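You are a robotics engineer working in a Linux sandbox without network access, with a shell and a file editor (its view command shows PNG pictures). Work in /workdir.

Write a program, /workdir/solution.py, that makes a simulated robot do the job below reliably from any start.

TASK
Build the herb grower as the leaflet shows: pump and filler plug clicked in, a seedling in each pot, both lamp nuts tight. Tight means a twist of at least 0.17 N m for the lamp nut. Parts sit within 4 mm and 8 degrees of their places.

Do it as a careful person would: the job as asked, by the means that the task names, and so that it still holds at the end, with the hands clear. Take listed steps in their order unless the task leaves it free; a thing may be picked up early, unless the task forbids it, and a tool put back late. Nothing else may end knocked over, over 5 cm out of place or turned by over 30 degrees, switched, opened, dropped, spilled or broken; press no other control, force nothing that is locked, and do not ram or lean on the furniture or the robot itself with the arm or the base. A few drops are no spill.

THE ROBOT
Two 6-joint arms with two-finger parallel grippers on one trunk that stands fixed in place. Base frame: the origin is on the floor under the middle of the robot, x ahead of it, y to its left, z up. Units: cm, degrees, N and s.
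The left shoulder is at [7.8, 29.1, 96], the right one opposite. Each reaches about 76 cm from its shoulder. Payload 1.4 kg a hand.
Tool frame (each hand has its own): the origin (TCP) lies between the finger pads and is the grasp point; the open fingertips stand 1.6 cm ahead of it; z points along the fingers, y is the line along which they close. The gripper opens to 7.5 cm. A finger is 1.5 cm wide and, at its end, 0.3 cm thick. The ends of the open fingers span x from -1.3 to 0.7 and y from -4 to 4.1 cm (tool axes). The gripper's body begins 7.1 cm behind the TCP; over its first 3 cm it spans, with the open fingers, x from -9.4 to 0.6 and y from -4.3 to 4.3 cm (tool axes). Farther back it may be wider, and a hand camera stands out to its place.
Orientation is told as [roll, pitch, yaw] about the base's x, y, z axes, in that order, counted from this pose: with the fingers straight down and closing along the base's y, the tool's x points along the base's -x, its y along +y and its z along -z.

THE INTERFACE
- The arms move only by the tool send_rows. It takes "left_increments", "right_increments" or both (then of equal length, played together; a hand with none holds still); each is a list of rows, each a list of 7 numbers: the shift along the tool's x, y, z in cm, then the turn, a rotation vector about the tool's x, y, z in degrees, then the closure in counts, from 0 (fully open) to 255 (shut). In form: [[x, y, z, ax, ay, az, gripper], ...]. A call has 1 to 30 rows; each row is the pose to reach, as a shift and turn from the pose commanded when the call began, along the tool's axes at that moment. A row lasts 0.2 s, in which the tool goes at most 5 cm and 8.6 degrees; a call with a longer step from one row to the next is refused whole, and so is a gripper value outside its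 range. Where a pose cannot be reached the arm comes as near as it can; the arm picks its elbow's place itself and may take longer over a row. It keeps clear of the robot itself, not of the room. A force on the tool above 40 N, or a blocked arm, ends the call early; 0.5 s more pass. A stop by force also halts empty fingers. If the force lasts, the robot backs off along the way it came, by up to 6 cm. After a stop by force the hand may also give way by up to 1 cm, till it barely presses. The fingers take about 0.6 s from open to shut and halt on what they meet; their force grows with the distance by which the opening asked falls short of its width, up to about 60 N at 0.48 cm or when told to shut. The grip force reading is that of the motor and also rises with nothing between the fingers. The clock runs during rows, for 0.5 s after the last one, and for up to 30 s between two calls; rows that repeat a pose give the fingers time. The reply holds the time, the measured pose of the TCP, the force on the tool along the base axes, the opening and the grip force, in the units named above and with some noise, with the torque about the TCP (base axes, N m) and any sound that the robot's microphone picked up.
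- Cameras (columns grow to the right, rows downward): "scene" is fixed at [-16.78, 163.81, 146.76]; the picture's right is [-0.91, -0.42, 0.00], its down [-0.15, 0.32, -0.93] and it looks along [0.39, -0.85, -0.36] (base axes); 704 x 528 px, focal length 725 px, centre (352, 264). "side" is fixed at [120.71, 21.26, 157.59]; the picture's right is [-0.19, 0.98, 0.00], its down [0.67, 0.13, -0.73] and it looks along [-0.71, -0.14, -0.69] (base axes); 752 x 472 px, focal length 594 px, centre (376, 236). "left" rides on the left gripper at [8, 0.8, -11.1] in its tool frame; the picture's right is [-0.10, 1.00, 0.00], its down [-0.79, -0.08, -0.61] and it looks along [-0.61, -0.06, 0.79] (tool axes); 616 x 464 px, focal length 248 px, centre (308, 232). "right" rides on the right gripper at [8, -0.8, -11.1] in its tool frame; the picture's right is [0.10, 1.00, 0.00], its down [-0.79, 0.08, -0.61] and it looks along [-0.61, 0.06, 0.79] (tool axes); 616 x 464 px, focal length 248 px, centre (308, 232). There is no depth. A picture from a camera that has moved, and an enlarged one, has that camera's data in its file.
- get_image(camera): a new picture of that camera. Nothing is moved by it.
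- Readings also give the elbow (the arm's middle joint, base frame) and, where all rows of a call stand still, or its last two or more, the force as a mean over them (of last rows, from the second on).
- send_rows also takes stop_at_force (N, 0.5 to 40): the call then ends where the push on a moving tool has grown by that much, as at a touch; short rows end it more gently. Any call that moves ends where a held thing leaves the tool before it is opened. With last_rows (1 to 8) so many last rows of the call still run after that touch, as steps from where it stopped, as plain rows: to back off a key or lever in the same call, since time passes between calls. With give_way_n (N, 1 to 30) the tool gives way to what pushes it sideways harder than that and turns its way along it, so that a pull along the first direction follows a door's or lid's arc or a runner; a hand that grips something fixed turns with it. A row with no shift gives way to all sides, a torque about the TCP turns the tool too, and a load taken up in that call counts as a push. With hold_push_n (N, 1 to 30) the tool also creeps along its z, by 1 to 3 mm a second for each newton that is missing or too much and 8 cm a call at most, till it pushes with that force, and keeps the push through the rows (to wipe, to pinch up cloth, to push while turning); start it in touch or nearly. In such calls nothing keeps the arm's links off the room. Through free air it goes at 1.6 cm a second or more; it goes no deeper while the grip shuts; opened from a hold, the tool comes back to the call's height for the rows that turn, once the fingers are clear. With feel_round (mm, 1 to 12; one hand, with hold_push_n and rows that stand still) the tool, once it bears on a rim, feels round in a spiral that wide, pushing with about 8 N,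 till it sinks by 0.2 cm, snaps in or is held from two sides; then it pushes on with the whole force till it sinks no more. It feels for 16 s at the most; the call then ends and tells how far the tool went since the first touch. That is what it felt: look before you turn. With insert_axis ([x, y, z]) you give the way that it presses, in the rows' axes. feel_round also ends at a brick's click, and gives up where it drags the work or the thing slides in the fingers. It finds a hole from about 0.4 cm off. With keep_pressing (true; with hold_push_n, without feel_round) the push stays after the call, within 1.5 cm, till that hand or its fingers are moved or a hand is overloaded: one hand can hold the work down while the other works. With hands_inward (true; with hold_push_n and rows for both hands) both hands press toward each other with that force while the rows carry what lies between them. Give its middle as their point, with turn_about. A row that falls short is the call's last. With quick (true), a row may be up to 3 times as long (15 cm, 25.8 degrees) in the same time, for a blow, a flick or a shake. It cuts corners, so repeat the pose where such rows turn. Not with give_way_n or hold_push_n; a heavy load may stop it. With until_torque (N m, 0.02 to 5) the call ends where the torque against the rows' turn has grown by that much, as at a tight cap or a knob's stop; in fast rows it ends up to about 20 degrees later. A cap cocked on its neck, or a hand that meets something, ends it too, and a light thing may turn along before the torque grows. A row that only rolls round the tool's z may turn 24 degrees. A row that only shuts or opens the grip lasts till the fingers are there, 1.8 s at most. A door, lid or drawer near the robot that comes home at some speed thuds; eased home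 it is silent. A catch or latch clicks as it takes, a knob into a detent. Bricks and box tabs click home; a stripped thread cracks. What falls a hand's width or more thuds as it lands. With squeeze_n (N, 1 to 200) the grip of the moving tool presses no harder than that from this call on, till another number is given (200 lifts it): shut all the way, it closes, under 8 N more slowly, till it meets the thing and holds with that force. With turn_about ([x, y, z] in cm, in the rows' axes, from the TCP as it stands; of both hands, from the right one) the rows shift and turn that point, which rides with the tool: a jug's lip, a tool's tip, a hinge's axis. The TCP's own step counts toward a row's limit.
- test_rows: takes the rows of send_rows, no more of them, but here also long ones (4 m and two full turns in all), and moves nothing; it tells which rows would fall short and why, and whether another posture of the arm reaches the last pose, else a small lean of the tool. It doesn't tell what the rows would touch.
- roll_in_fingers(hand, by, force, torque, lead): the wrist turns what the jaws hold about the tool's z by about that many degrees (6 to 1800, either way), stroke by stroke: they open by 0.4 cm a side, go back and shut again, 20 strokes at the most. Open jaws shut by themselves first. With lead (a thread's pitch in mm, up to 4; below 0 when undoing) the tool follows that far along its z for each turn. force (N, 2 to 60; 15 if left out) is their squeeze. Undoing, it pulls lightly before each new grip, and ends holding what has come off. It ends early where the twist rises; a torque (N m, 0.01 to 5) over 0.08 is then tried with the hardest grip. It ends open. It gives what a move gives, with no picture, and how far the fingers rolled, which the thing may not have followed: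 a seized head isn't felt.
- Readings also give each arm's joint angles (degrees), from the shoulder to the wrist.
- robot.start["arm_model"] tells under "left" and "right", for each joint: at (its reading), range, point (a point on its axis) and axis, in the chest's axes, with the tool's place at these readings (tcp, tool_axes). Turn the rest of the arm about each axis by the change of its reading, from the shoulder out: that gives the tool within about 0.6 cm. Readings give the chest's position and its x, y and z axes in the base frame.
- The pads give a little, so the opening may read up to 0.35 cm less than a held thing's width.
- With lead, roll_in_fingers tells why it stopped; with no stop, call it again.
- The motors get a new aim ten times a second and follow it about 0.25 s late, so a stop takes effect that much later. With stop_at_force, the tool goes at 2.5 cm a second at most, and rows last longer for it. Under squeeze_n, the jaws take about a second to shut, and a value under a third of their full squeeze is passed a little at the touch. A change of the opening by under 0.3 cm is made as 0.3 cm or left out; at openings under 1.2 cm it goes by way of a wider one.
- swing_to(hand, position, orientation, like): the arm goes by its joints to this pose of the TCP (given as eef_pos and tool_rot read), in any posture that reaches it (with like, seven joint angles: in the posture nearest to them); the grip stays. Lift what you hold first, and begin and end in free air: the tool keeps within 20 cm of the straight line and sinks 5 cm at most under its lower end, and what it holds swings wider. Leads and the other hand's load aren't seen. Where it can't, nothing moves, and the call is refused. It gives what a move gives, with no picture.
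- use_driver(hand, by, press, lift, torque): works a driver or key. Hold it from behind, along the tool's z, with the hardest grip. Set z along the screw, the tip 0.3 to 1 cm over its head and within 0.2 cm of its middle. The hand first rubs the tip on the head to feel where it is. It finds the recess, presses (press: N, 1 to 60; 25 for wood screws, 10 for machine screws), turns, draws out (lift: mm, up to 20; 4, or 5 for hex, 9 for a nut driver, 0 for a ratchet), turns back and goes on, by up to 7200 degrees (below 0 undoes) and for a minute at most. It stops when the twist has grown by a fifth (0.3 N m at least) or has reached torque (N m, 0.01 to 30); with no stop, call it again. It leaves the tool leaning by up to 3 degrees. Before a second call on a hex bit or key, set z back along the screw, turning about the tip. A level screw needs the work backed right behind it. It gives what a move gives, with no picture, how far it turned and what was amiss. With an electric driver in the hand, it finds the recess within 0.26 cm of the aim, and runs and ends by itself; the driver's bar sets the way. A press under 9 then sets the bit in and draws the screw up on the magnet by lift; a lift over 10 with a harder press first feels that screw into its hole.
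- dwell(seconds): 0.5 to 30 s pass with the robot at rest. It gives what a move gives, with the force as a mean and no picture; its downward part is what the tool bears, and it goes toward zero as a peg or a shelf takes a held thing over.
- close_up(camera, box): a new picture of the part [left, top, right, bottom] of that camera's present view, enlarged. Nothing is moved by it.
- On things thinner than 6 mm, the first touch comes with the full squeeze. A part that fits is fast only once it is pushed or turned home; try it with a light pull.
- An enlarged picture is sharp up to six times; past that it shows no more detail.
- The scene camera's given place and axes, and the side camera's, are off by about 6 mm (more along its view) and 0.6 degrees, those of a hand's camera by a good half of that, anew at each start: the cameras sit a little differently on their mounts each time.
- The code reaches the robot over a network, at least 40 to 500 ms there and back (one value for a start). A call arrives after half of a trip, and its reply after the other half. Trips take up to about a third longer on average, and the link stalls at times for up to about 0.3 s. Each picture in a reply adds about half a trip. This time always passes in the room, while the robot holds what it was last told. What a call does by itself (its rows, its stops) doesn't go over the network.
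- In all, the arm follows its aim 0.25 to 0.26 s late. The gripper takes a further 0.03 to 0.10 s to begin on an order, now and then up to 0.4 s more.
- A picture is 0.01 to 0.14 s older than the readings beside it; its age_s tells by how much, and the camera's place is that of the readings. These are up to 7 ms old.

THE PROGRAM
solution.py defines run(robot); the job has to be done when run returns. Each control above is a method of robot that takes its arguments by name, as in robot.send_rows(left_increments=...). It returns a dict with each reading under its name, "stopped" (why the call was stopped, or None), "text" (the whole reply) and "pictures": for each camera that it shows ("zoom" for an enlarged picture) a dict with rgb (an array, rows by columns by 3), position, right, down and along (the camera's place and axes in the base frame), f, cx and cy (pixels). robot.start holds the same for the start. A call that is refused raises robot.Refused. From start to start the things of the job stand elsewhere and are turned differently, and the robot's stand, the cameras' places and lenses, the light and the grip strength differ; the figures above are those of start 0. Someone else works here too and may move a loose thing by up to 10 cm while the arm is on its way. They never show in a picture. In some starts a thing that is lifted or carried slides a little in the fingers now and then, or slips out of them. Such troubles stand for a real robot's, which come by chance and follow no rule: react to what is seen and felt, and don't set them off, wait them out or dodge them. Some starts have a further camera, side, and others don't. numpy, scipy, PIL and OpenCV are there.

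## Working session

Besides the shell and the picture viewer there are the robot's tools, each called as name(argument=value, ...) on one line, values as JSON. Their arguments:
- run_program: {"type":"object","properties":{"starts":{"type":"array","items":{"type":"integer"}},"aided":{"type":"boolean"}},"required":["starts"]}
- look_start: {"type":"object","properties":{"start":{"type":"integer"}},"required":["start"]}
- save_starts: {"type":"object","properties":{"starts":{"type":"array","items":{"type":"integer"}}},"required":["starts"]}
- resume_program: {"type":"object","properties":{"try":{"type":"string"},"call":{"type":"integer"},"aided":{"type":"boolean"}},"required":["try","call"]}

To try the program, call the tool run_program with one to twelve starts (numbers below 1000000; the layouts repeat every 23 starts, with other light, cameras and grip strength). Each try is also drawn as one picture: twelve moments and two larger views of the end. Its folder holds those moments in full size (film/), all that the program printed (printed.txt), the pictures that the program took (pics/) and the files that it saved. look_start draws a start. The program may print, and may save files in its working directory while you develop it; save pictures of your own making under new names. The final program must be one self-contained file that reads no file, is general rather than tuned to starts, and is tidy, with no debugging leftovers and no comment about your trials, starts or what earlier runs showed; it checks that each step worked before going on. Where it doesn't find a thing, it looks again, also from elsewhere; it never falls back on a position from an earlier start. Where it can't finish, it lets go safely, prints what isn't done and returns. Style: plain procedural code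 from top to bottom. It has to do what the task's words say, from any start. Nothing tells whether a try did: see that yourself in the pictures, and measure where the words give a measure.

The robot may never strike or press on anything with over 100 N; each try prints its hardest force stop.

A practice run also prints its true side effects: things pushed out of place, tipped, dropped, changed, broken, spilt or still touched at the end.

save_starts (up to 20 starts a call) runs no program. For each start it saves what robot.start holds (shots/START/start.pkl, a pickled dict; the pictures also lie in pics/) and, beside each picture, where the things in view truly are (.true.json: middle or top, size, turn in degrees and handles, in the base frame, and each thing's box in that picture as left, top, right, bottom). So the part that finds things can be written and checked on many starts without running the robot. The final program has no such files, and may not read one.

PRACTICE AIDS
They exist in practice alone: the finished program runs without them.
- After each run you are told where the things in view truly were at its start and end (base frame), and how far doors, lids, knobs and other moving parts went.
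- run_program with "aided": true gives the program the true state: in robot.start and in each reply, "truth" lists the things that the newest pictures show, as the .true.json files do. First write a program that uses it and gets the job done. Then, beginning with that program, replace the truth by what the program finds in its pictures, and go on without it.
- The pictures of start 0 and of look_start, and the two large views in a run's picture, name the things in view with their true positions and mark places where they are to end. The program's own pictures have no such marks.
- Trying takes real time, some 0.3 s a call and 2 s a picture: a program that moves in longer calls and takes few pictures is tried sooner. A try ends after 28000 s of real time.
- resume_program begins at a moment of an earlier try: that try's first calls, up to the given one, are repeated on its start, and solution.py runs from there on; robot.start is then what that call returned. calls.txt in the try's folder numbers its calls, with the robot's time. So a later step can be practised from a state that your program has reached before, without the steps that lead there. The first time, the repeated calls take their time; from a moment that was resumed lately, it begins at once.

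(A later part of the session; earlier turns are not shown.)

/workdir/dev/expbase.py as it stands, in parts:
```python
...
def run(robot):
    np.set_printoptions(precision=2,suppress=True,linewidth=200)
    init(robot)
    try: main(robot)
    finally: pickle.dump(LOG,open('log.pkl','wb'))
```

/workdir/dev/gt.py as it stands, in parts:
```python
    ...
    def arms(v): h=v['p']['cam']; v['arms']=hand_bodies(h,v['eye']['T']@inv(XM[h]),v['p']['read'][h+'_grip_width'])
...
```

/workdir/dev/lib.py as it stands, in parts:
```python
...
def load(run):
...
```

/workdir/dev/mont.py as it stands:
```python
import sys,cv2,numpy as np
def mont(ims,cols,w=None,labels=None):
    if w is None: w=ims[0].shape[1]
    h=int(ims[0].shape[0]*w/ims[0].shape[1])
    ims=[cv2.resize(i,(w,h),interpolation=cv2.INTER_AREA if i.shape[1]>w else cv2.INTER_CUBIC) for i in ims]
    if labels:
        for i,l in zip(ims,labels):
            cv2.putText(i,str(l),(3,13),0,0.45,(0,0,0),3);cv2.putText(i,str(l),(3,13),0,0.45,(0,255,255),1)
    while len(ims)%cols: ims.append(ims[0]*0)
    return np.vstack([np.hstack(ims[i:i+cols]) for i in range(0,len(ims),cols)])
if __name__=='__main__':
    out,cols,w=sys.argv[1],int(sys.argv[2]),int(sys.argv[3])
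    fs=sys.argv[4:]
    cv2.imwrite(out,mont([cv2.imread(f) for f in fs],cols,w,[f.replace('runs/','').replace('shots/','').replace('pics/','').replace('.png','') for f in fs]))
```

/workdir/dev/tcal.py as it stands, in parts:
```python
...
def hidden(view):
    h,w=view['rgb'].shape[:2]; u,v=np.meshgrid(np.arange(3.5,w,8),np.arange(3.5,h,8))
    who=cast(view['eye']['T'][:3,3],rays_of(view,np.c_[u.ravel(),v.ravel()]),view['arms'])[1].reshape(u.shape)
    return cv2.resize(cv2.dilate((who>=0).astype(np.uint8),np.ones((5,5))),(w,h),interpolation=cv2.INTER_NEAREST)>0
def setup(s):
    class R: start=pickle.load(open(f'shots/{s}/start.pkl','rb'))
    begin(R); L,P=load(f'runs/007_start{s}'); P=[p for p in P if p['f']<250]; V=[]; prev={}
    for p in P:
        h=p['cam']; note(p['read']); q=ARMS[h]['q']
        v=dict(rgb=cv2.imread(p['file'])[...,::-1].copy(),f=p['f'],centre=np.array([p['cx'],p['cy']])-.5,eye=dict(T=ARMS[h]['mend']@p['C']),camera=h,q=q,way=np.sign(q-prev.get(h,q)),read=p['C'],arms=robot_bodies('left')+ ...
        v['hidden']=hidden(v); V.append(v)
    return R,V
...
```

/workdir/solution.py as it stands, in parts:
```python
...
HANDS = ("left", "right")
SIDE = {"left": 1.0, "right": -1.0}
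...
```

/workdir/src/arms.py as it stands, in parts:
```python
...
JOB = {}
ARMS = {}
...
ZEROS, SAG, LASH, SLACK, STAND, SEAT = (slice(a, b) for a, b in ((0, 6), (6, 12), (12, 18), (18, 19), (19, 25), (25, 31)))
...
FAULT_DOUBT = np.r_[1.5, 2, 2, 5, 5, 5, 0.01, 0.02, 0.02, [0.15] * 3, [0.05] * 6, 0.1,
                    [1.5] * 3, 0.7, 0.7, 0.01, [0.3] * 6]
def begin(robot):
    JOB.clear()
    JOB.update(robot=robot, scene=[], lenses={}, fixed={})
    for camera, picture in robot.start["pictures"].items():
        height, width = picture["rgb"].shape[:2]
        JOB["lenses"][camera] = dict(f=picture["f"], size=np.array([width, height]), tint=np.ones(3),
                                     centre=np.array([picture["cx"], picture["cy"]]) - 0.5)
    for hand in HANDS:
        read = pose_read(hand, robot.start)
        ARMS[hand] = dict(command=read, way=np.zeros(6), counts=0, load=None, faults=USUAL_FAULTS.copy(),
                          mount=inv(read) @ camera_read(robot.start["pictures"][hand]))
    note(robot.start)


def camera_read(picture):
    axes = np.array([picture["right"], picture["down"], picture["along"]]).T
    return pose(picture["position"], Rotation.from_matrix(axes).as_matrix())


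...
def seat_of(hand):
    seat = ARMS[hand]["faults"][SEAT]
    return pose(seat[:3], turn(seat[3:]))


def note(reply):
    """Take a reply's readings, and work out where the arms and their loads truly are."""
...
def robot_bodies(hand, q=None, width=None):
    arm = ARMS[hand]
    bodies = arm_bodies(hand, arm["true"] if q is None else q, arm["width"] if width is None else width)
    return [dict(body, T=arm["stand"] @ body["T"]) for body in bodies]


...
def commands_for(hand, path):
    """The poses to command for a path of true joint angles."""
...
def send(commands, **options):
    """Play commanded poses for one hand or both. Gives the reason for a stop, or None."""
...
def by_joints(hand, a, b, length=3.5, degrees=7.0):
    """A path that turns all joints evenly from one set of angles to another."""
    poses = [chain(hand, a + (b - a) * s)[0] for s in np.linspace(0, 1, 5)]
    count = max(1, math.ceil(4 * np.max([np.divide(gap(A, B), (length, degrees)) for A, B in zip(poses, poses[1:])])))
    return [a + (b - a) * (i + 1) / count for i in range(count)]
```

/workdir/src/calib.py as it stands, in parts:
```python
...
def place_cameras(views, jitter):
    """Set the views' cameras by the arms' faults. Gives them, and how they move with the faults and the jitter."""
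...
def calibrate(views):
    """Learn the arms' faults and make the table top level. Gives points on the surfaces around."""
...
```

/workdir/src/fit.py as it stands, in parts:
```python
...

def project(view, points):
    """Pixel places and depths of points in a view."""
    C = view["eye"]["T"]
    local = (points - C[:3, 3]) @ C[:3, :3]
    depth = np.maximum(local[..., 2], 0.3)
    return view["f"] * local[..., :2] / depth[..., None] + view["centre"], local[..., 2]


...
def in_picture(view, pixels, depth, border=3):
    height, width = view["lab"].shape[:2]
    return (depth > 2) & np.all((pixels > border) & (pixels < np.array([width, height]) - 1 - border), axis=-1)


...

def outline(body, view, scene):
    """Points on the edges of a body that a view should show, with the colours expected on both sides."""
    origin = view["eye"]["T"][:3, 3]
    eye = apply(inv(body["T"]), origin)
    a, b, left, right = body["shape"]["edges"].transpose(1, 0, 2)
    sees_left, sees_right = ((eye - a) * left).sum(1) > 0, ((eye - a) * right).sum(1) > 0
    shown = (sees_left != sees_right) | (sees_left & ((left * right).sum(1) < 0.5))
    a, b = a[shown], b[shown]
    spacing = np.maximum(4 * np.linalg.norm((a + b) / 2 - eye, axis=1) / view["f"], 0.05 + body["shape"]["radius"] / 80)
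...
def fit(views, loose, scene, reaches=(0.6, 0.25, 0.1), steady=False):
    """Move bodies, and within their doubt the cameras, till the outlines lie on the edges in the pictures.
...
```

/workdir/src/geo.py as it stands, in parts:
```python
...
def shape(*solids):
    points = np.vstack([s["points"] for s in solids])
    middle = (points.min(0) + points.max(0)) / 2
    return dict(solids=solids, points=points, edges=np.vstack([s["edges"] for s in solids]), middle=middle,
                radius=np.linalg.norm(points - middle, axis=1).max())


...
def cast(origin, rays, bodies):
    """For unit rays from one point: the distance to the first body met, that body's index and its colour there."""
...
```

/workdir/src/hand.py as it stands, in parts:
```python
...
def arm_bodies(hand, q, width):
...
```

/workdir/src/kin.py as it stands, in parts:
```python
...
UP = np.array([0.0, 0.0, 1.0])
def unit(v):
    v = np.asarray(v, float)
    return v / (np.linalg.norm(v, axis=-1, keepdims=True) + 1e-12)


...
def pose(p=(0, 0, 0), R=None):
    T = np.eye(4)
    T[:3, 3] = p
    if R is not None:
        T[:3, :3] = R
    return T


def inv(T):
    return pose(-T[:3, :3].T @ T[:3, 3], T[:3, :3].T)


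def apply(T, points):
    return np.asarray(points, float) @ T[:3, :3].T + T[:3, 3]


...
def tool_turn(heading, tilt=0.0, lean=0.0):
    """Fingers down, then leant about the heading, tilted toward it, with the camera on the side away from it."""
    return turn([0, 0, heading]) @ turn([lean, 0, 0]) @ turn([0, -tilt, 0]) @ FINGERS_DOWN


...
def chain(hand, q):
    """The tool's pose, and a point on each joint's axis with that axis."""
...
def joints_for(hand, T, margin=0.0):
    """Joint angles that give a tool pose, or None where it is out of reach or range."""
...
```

```bash
cd /workdir; cat > dev/tsweep.py <<'E'
exec(open('dev/tcal.py').read().split("if __name__")[0])
s=int(sys.argv[1])
R,V=setup(s); V=V[0:12]+V[36:48]
import cProfile,pstats
begin(R); 
main_plane=lambda *a:(np.zeros(3),UP,None)
cProfile.run('X=calibrate(V)','tmp/prof'); pstats.Stats('tmp/prof').sort_stats('tottime').print_stats(5)
g=0.3; x0,y0,nx,ny=20,-70,250,560
def warp(v,im,z):
    C=inv(v['eye']['T']); K=np.array([[v['f'],0,v['centre'][0]],[0,v['f'],v['centre'][1]],[0,0,1]])
    H=K@C[:3]@np.array([[0,g,x0],[g,0,y0],[0,0,z],[0,0,1]])
    return cv2.warpPerspective(im,H,(ny,nx),flags=cv2.INTER_LINEAR|cv2.WARP_INVERSE_MAP),H
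t=time.time()
for v in V:
    gr=np.log(v['rgb'].astype(np.float32).mean(2)+8); hp=cv2.GaussianBlur(gr,(0,0),0.9)-cv2.GaussianBlur(gr,(0,0),3)
    hp/=np.sqrt(cv2.GaussianBlur(hp*hp,(0,0),3)+0.003**2)
    m,H=warp(v,(~v['hidden']).astype(np.float32),74.5); d=H[2,0]*np.arange(nx*0+ny)[None]+H[2,1]*np.arange(nx)[:,None]+H[2,2]
    v['hp']=hp*~v['hidden']; v['w']=(m*(d>5)*np.minimum(1,(35/np.maximum(d,5))**2)).astype(np.float32)
zs=np.arange(71,80,0.15); S=[]
for z in zs:
    a=np.zeros((nx,ny),np.float32); b=a.copy()
    for v in V:
        w=warp(v,v['hp'],z)[0]*v['w']; a+=w; b+=w*w
    S.append(cv2.blur(a*a-b,(9,9)))
W=sum(v['w'] for v in V)**2-sum(v['w']**2 for v in V); S=np.array(S)/(cv2.blur(W,(9,9))+0.5)
print(time.time()-t)
Z=zs[S.argmax(0)]; c=S.max(0)
im=cv2.applyColorMap(np.clip((Z-72)/6*255,0,255).astype(np.uint8),cv2.COLORMAP_TURBO)
st=np.array([np.where((v['w']>0.2)[...,None],warp(v,v['rgb'],np.median(Z[90:160,200:400]))[0],np.nan) for v in V],np.float32)
o=np.nan_to_num(np.nanmedian(st,0))[...,::-1].astype(np.uint8)
cv2.imwrite('tmp/g.png',cv2.resize(np.vstack([im,cv2.cvtColor(np.clip(c*500,0,255).astype(np.uint8),cv2.COLOR_GRAY2BGR),o]),None,fx=1.7,fy=1.7))
E
rm -f tmp/g.png; OMP_NUM_THREADS=1 python dev/tsweep.py 3 2>&1 | grep -v "^$" | tail -12 | cut -c1-150
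```

```text
  o=np.nan_to_num(np.nanmedian(st,0))[...,::-1].astype(np.uint8)
Sun Jan  3 01:30:33 2027    tmp/prof
         343331 function calls (343195 primitive calls) in 12.037 seconds
   Ordered by: internal time
   List reduced from 282 to 5 due to restriction <5>
   ncalls  tottime  percall  cumtime  percall filename:lineno(function)
      239    6.931    0.029    6.931    0.029 {findEssentialMat}
       24    2.087    0.087    2.087    0.087 {method 'detectAndCompute' of 'cv2.Feature2D' objects}
        2    1.585    0.792    9.394    4.697 src/calib.py:15(tracks)
     3470    0.389    0.000    0.389    0.000 {method 'reduce' of 'numpy.ufunc' objects}
      552    0.250    0.000    0.250    0.000 {method 'argmax' of 'numpy.ndarray' objects}
3.066545248031616
```

View /workdir/tmp/g.png

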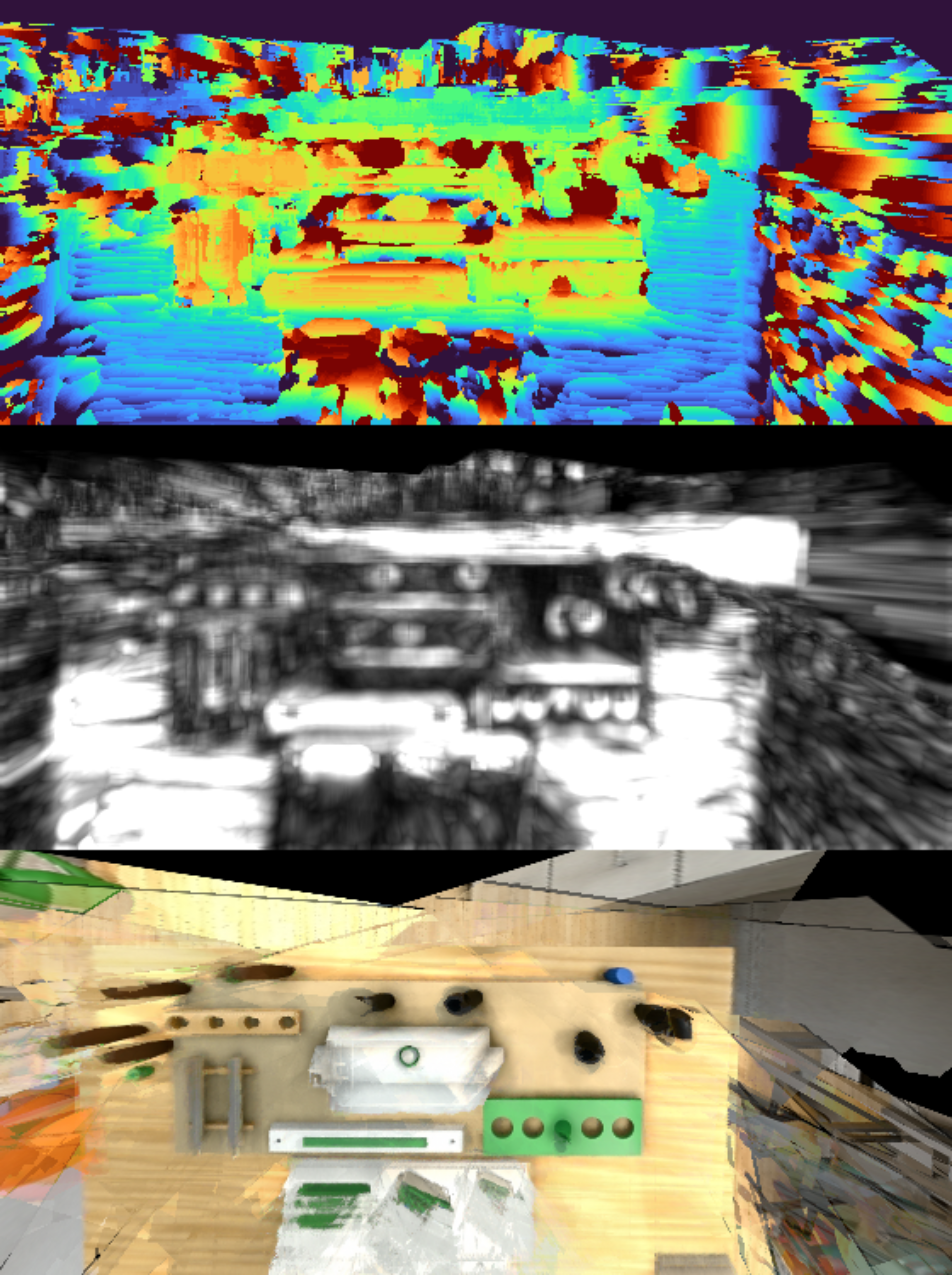

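```bash
cd /workdir; cat > dev/design.py <<'E'
exec(open('dev/tcal.py').read().split("if __name__")[0])
class R: start=pickle.load(open('shots/0/start.pkl','rb'))
begin(R); h='left'; M=ARMS[h]['mount']; lens=JOB['lenses'][h]
v=dict(rgb=np.zeros((464,616,3)),f=lens['f'],centre=lens['centre'],eye=dict(T=ARMS[h]['T']@M),arms=robot_bodies(h)); hid=hidden(v); v['lab']=v['rgb']
rng=np.random.default_rng(0)
cells=np.array([[x,y,76] for x in range(28,80,5) for y in range(-10,90,5) if math.hypot(x-6,y-30)<76]+[[x,y,76] for x in range(-8,28,6) for y in range(58,95,6)])
cw=np.where((cells[:,1]<62)&(cells[:,0]>30),1,0.4)
def eff(q,way,cam=True):
    view=dict(camera=h,q=q,way=way,read=chain(h,q)[0]@(M if cam else np.eye(4)),eye={})
    C,E=place_cameras([view],np.zeros((1,6))); J=np.c_[E[:,:31],np.r_[(C[0,:3,3]-[35,30,90])*cam,0,0,0]]
    if not cam: J[:,SEAT]=0
    return C[0],J,E[:,62:]
def safe(q):
    P=np.vstack([apply(b['T'],b['shape']['points']) for b in arm_bodies(h,q,7.5)[:3]+arm_bodies(h,q,7.5)[5:]])
    r=np.linalg.norm(P[:,:2]-[6,30],axis=1)
    return P[:,2].min()>89 and r.max()<55 and P[:,1].min()>5 and r.min()>17 and P[:,0].min()>14
cand=[]
while len(cand)<3000:
    az=5*rng.integers(-6,13); r=rng.integers(26,54); p=(round(6+r*math.cos(math.radians(az))),round(30+r*math.sin(math.radians(az))),int(rng.integers(92,116)),int(az+5*rng.integers(-19,20)),int(5*rng.integers(-3,16)),int(5*rng.integers(-8,9)))
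    q=joints_for(h,pose(p[:3],tool_turn(*p[3:])),12)
    if q is None or not safe(q): continue
    C,J,Jq=eff(q,rng.choice([-1,1],6)); v['eye']['T']=C; px,d=project(v,cells); ok=in_picture(v,px,d); ok[ok]=~hid[px[ok,1].astype(int),px[ok,0].astype(int)]
    if (ok*(cw==1)).sum()<25: continue
    N=Jq@Jq.T*0.08**2+np.diag([.06]*3+[.07]*3)**2
    ray=unit(cells-C[:3,3]); dist=np.linalg.norm(cells-C[:3,3],axis=1)
    cand.append((p,q,J.T@np.linalg.inv(N)@J,(np.eye(3)-ray[:,:,None]*ray[:,None])*(ok*np.minimum(1,(38/dist)**2))[:,None,None],ok))
W=0;n=0
while n<80:
    q=joints_for(h,pose([rng.uniform(38,66),rng.uniform(-5,55),rng.uniform(76,92)],tool_turn(rng.uniform(-70,70),rng.uniform(-10,70))),3)
    if q is not None: J=eff(q,np.zeros(6),False)[1]*np.array([1,1,1,.3,.3,.3])[:,None]; W=W+J.T@J/80; n+=1
P0=np.diag(np.r_[FAULT_DOUBT,0.05]**-2.)
def score(S,v=False):
    a=np.sqrt(np.trace(np.linalg.solve(P0+sum(cand[i][2] for i in S),W)))
    c=np.trace(np.linalg.inv(sum(cand[i][3] for i in S)+0.1*np.eye(3)),axis1=1,axis2=2); b=np.sqrt((c*cw).sum()/cw.sum())
    if v: print(a,b,np.percentile(sum(cand[i][4]*1 for i in S),[0,2,10,50]))
    return a+0.12*b
S=list(range(14))
for it in range(3):
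    for k in range(len(S)):
        pool=list(rng.choice(len(cand),1200,replace=False))+[S[k]]
        S[k]=min((i for i in pool if i==S[k] or i not in S),key=lambda i:score(S[:k]+[i]+S[k+1:]))
    score(S,True)
q0=joints_for(h,pose([28,30,98],tool_turn(0)))
def cost(o):
    qs=[q0]+[cand[i][1] for i in o]; return sum(D[a,b] for a,b in zip([-1]+o,o))
Q={i:cand[i][1] for i in S}; Q[-1]=q0
D={(a,b):len(by_joints(h,Q[a],Q[b]))+1000*(a>=0 and not all(safe(q) for q in by_joints(h,Q[a],Q[b]))) for a in Q for b in S}
o=S[:]
for it in range(20000):
    i,j=sorted(rng.integers(0,15,2)); t=o[:i]+o[i:j][::-1]+o[j:]
    if cost(t)<cost(o)+8*(1-it/15000)*rng.random(): o=t
print(cost(o)); print([cand[i][0] for i in o]); print(np.array([Q[i] for i in o]).round())
E
OMP_NUM_THREADS=1 python dev/design.py; python dev/mont.py tmp/g.png 3 520 shots/{5,21,3,8,11,14}/pics/*scene.png
```

```text
0.13136700850545177 1.5171222076937052 [0. 2. 3. 7.]
0.12976850933330794 1.459524370731543 [1. 2. 3. 6.]
0.1298848540929552 1.4576245783195925 [1. 2. 3. 6.]
136
[(46, 11, 93, 15, 60, -30), (37, 12, 93, 35, 20, -35), (40, 11, 95, 35, -10, -15), (51, 30, 93, 95, 15, -5), (45, 37, 94, 90, 60, -5), (43, 40, 92, 90, 55, 5), (20, 54, 95, 70, 0, 10), (23, 59, 102, 15, -5, 25), (54, 21, 109, -95, -15, 40), (32, 40, 92, -45, 50, -10), (39, 58, 92, -35, 60, 25), (35, 64, 94, -15, 30, -5), (27, 66, 107, -35, 0, 35), (52, 22, 93, -70, 65, 40)]
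[[-31.   6. 135. -22.  27.  48.]
 [-24.  -8. 134.  15.   1.  65.]
 [-17.  26.  83.  65. -17.  52.]
 [ -0.  37.  66.  74.  15.  95.]
 [ -8.  29.  88.  72.  60. 106.]
 [ -2.  29.  90.  68.  55.  93.]
 [ 56.  13.  97.  72.  10.  14.]
 [ 44.  13.  85.  73.  24. -30.]
 [-24.  24.  65.  57.  26. -74.]
 [ 42.   7. 118.  62. -50. -86.]
 [ 57.  20. 109.  29. -61. -94.]
 [ 56.  38.  63.  73. -30. -68.]
 [ 53.   2.  92.  51.   1. -89.]
 [  3.  16. 128. -21. -52. -69.]]
```

View /workdir/tmp/g.png

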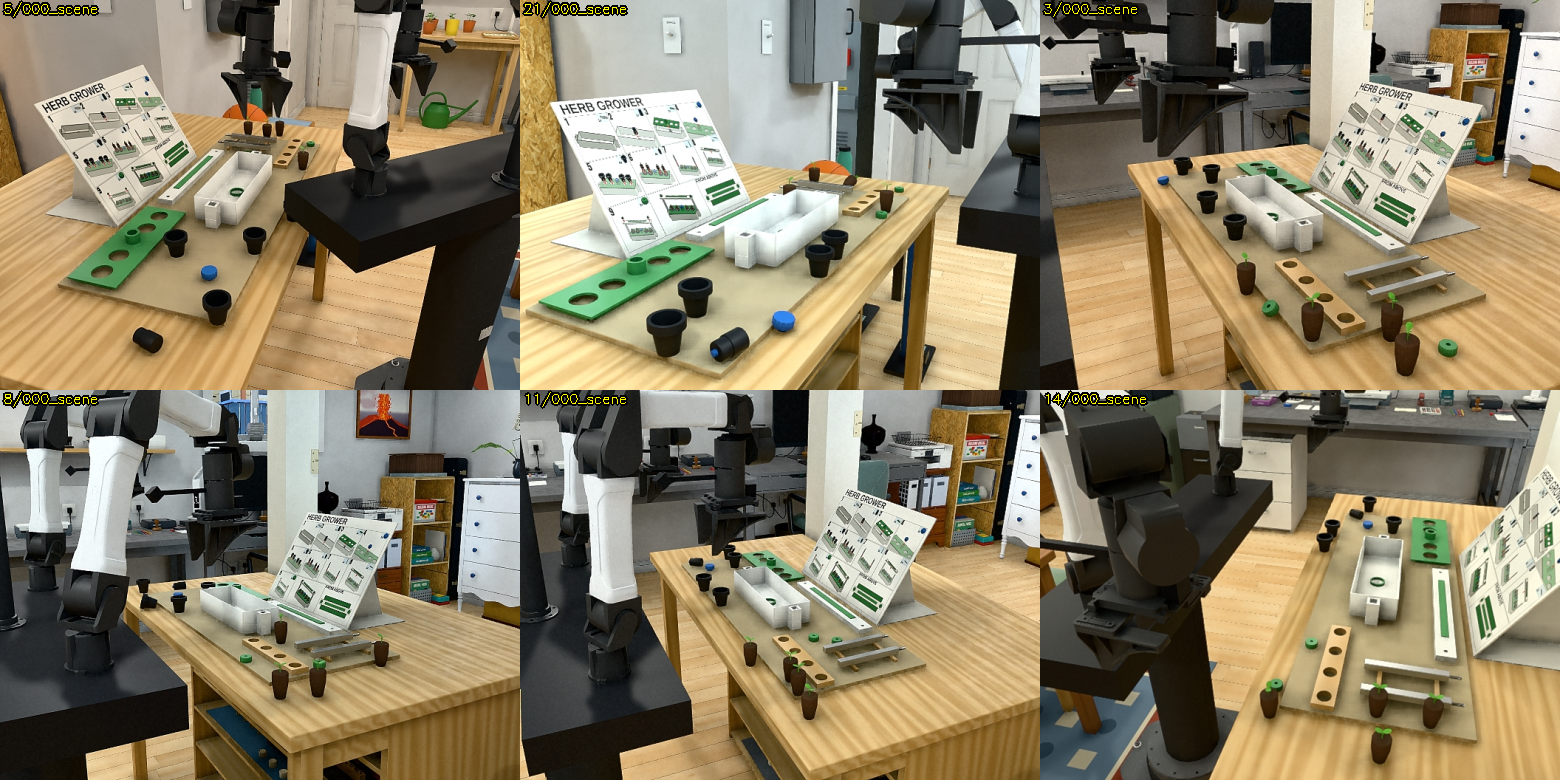

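```bash
cd /workdir; head -5 runs/007_start0/calls.txt | cut -c1-150; cat > src/see.py <<'E'


# ---------------------------------------------------------------- taking pictures

def project(view, points):
    """Pixel places and depths of points in a view."""
    C = view["eye"]["T"]
    local = (points - C[:3, 3]) @ C[:3, :3]
    depth = np.maximum(local[..., 2], 0.3)
    return view["f"] * local[..., :2] / depth[..., None] + view["centre"], local[..., 2]


def rays_of(view, pixels):
    flat = (pixels - view["centre"]) / view["f"]
    return unit(np.c_[flat, np.ones(len(flat))]) @ view["eye"]["T"][:3, :3].T


def in_picture(view, pixels, depth, border=3):
    return (depth > 2) & np.all((pixels > border) & (pixels < view["size"] - 1 - border), axis=-1)


def sample(image, pixels):
    pixels = pixels.astype(np.float32)
    return cv2.remap(image, pixels[..., 0], pixels[..., 1], cv2.INTER_LINEAR, borderMode=cv2.BORDER_REPLICATE)


def covered_by(view, bodies):
    """The part of a picture that these bodies cover, with a rim round it."""
    u, v = np.meshgrid(np.arange(3.5, view["size"][0], 8), np.arange(3.5, view["size"][1], 8))
    who = cast(view["eye"]["T"][:3, 3], rays_of(view, np.c_[u.ravel(), v.ravel()]), bodies)[1].reshape(u.shape)
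    return cv2.resize(cv2.dilate((who >= 0).astype(np.uint8), np.ones((3, 3))), tuple(view["size"].tolist())) > 0


def camera_now(camera):
    """A camera as it stands, without a picture."""
    lens = JOB["lenses"][camera]
    if camera in HANDS:
        return dict(lens, eye=dict(T=ARMS[camera]["T"] @ ARMS[camera]["mount"] @ seat_of(camera), doubt=(0.08, 0.1)))
    return dict(lens, eye=dict(T=lens["T"], doubt=(0.2, 0.06)))


def take(camera, points=None):
    """A view from a camera: the whole picture, or the part round some points, enlarged."""
    view = dict(camera_now(camera), camera=camera)
    if points is None:
        picture = JOB["robot"].get_image(camera=camera)["pictures"][camera]
    else:
        pixels = np.clip(project(view, points)[0], 0, view["size"])
        half = np.clip((np.ptp(pixels, axis=0) / view["size"]).max(), 1 / 6, 1) * view["size"] / 2
        middle = np.clip((pixels.min(0) + pixels.max(0)) / 2, half, view["size"] - half)
        box = np.round(np.r_[middle - half, middle + half]).astype(int).tolist()
        picture = JOB["robot"].close_up(camera=camera, box=box)["pictures"]["zoom"]
    view.update(lens_of(picture), rgb=picture["rgb"], arms=robot_bodies("left") + robot_bodies("right"))
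    if camera in HANDS:
        arm = ARMS[camera]
        view.update(q=arm["q"], way=arm["way"], read=camera_read(picture))
        view["eye"]["T"] = arm["mend"] @ view["read"] @ seat_of(camera)
    view["hidden"] = covered_by(view, view["arms"])
    return view
E
python - <<'E'
import re
s=open('/workdir/src/fit.py').read()
i=s.index('def project('); j=s.index('def outline(')
open('/workdir/src/fit.py','w').write(s[:i]+s[j:])
s=open('/workdir/src/arms.py').read()
s=s.replace('''    JOB.update(robot=robot, scene=[], lenses={}, fixed={})
    for camera, picture in robot.start["pictures"].items():
        height, width = picture["rgb"].shape[:2]
        JOB["lenses"][camera] = dict(f=picture["f"], size=np.array([width, height]), tint=np.ones(3),
                                     centre=np.array([picture["cx"], picture["cy"]]) - 0.5)
''','''    JOB.update(robot=robot, scene=[], lenses={})
    for camera, picture in robot.start["pictures"].items():
        JOB["lenses"][camera] = dict(lens_of(picture), T=camera_read(picture), tint=np.ones(3))
''').replace('''def camera_read(picture):''','''def lens_of(picture):
    return dict(f=picture["f"], centre=np.array([picture["cx"], picture["cy"]]) - 0.5, size=np.array(picture["rgb"].shape[1::-1]))


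def camera_read(picture):''')
open('/workdir/src/arms.py','w').write(s)
E
cat > src/survey.py <<'E'


# ---------------------------------------------------------------- a first look round

# Poses of the left hand, high above any table: x, y, z, heading, tilt and lean. The right hand mirrors them.
SURVEY = ((46, 11, 93, 15, 60, -30), (37, 12, 93, 35, 20, -35), (40, 11, 95, 35, -10, -15), (51, 30, 93, 95, 15, -5),
          (45, 37, 94, 90, 60, -5), (30, 60, 95, 60, 45, 0), (20, 54, 95, 70, 0, 10), (23, 59, 102, 15, -5, 25),
          (27, 66, 107, -35, 0, 35), (35, 64, 94, -15, 30, -5), (39, 58, 92, -35, 60, 25), (32, 40, 92, -45, 50, -10),
          (52, 22, 93, -70, 65, 40), (54, 21, 109, -95, -15, 40), (48, 26, 98, -5, 25, 0))


def survey():
    """Views of the table and the room from many poses of both hands."""
    views = []
    for x, y, z, heading, tilt, lean in SURVEY:
        goals = {hand: joints_for(hand, pose([x, y * s, z], tool_turn(heading * s, tilt, lean * s))) for hand, s in SIDE.items()}
        send({hand: commands_for(hand, by_joints(hand, ARMS[hand]["true"], q) + [q]) for hand, q in goals.items()})
        views += [take(hand) for hand in HANDS]
    return views
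E
cat > dev/wrap.py <<'E'

import pickle, time, sys, os, traceback
np.set_printoptions(precision=2, suppress=True, linewidth=200)
DEV = dict(log=[], n=0, t0=time.time())
def _strip(r):
    return {**{k: v for k, v in r.items() if k != 'arm_model'}, 'pictures': {c: {k: v for k, v in p.items() if k != 'rgb'} for c, p in r['pictures'].items()}}
class _Proxy:
    def __init__(s, robot): s.r = robot; s.start = robot.start; s.Refused = robot.Refused
    def __getattr__(s, name):
        def f(**kw):
            try: r = getattr(s.r, name)(**kw)
            except s.Refused as e:
                print('REFUSED', name, e); raise
            DEV['n'] += 1; DEV['log'].append((name, kw, _strip(r)))
            if r.get('truth'): DEV['truth'] = r['truth']
            extra = [l for l in r['text'].split('\n') if not l.startswith(('time', 'left_', 'right_', 'chest', 'taken', 'left joints', 'right joints'))]
            if extra and name == 'send_rows': print('    #%d' % DEV['n'], ' | '.join(extra)[:260])
            return r
        return f
def say(*a): print('[%d %.0fs]' % (DEV['n'], JOB['reply']['time']), *[round(float(x), 2) if isinstance(x, float) else x for x in a], flush=True)
def keep(tag=''):
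    if not DEV.get('replay'): pickle.dump(({k: v for k, v in JOB.items() if k not in ('robot', 'reply', 'views')}, ARMS), open('state_%d.pkl' % DEV['n'], 'wb'))
    say('kept', tag)
def restore(robot, run, n):
    import glob
    J, A = pickle.load(open(glob.glob('/workdir/runs/%03d_*/state_%d.pkl' % (run, n))[0], 'rb'))
    JOB.clear(); JOB.update(J, robot=robot); ARMS.update(A); note(robot.start); DEV['n'] = n
_run = run
def run(robot):
    DEV.update(log=[], n=0, t0=time.time(), truth=robot.start.get('truth'))
    try: _run(_Proxy(robot))
    finally:
        print('real %.0f s, cpu %.0f s' % (time.time() - DEV['t0'], time.process_time()))
        if not DEV.get('replay'): pickle.dump((robot.start, DEV['log']), open('log.pkl', 'wb'))
E
cat > dev/s1.py <<'E'

def run(robot):
    begin(robot)
    V=survey()
    V+=[take(c) for c in JOB['lenses'] if c not in HANDS]
E
cat src/{kin,geo,hand,arms,see,fit,calib,survey}.py dev/s1.py dev/wrap.py > solution.py
```

```text
1 2.4 s send_rows
2 3.8 s send_rows
3 5.4 s send_rows
4 5.5 s get_image
5 7.7 s send_rows
```

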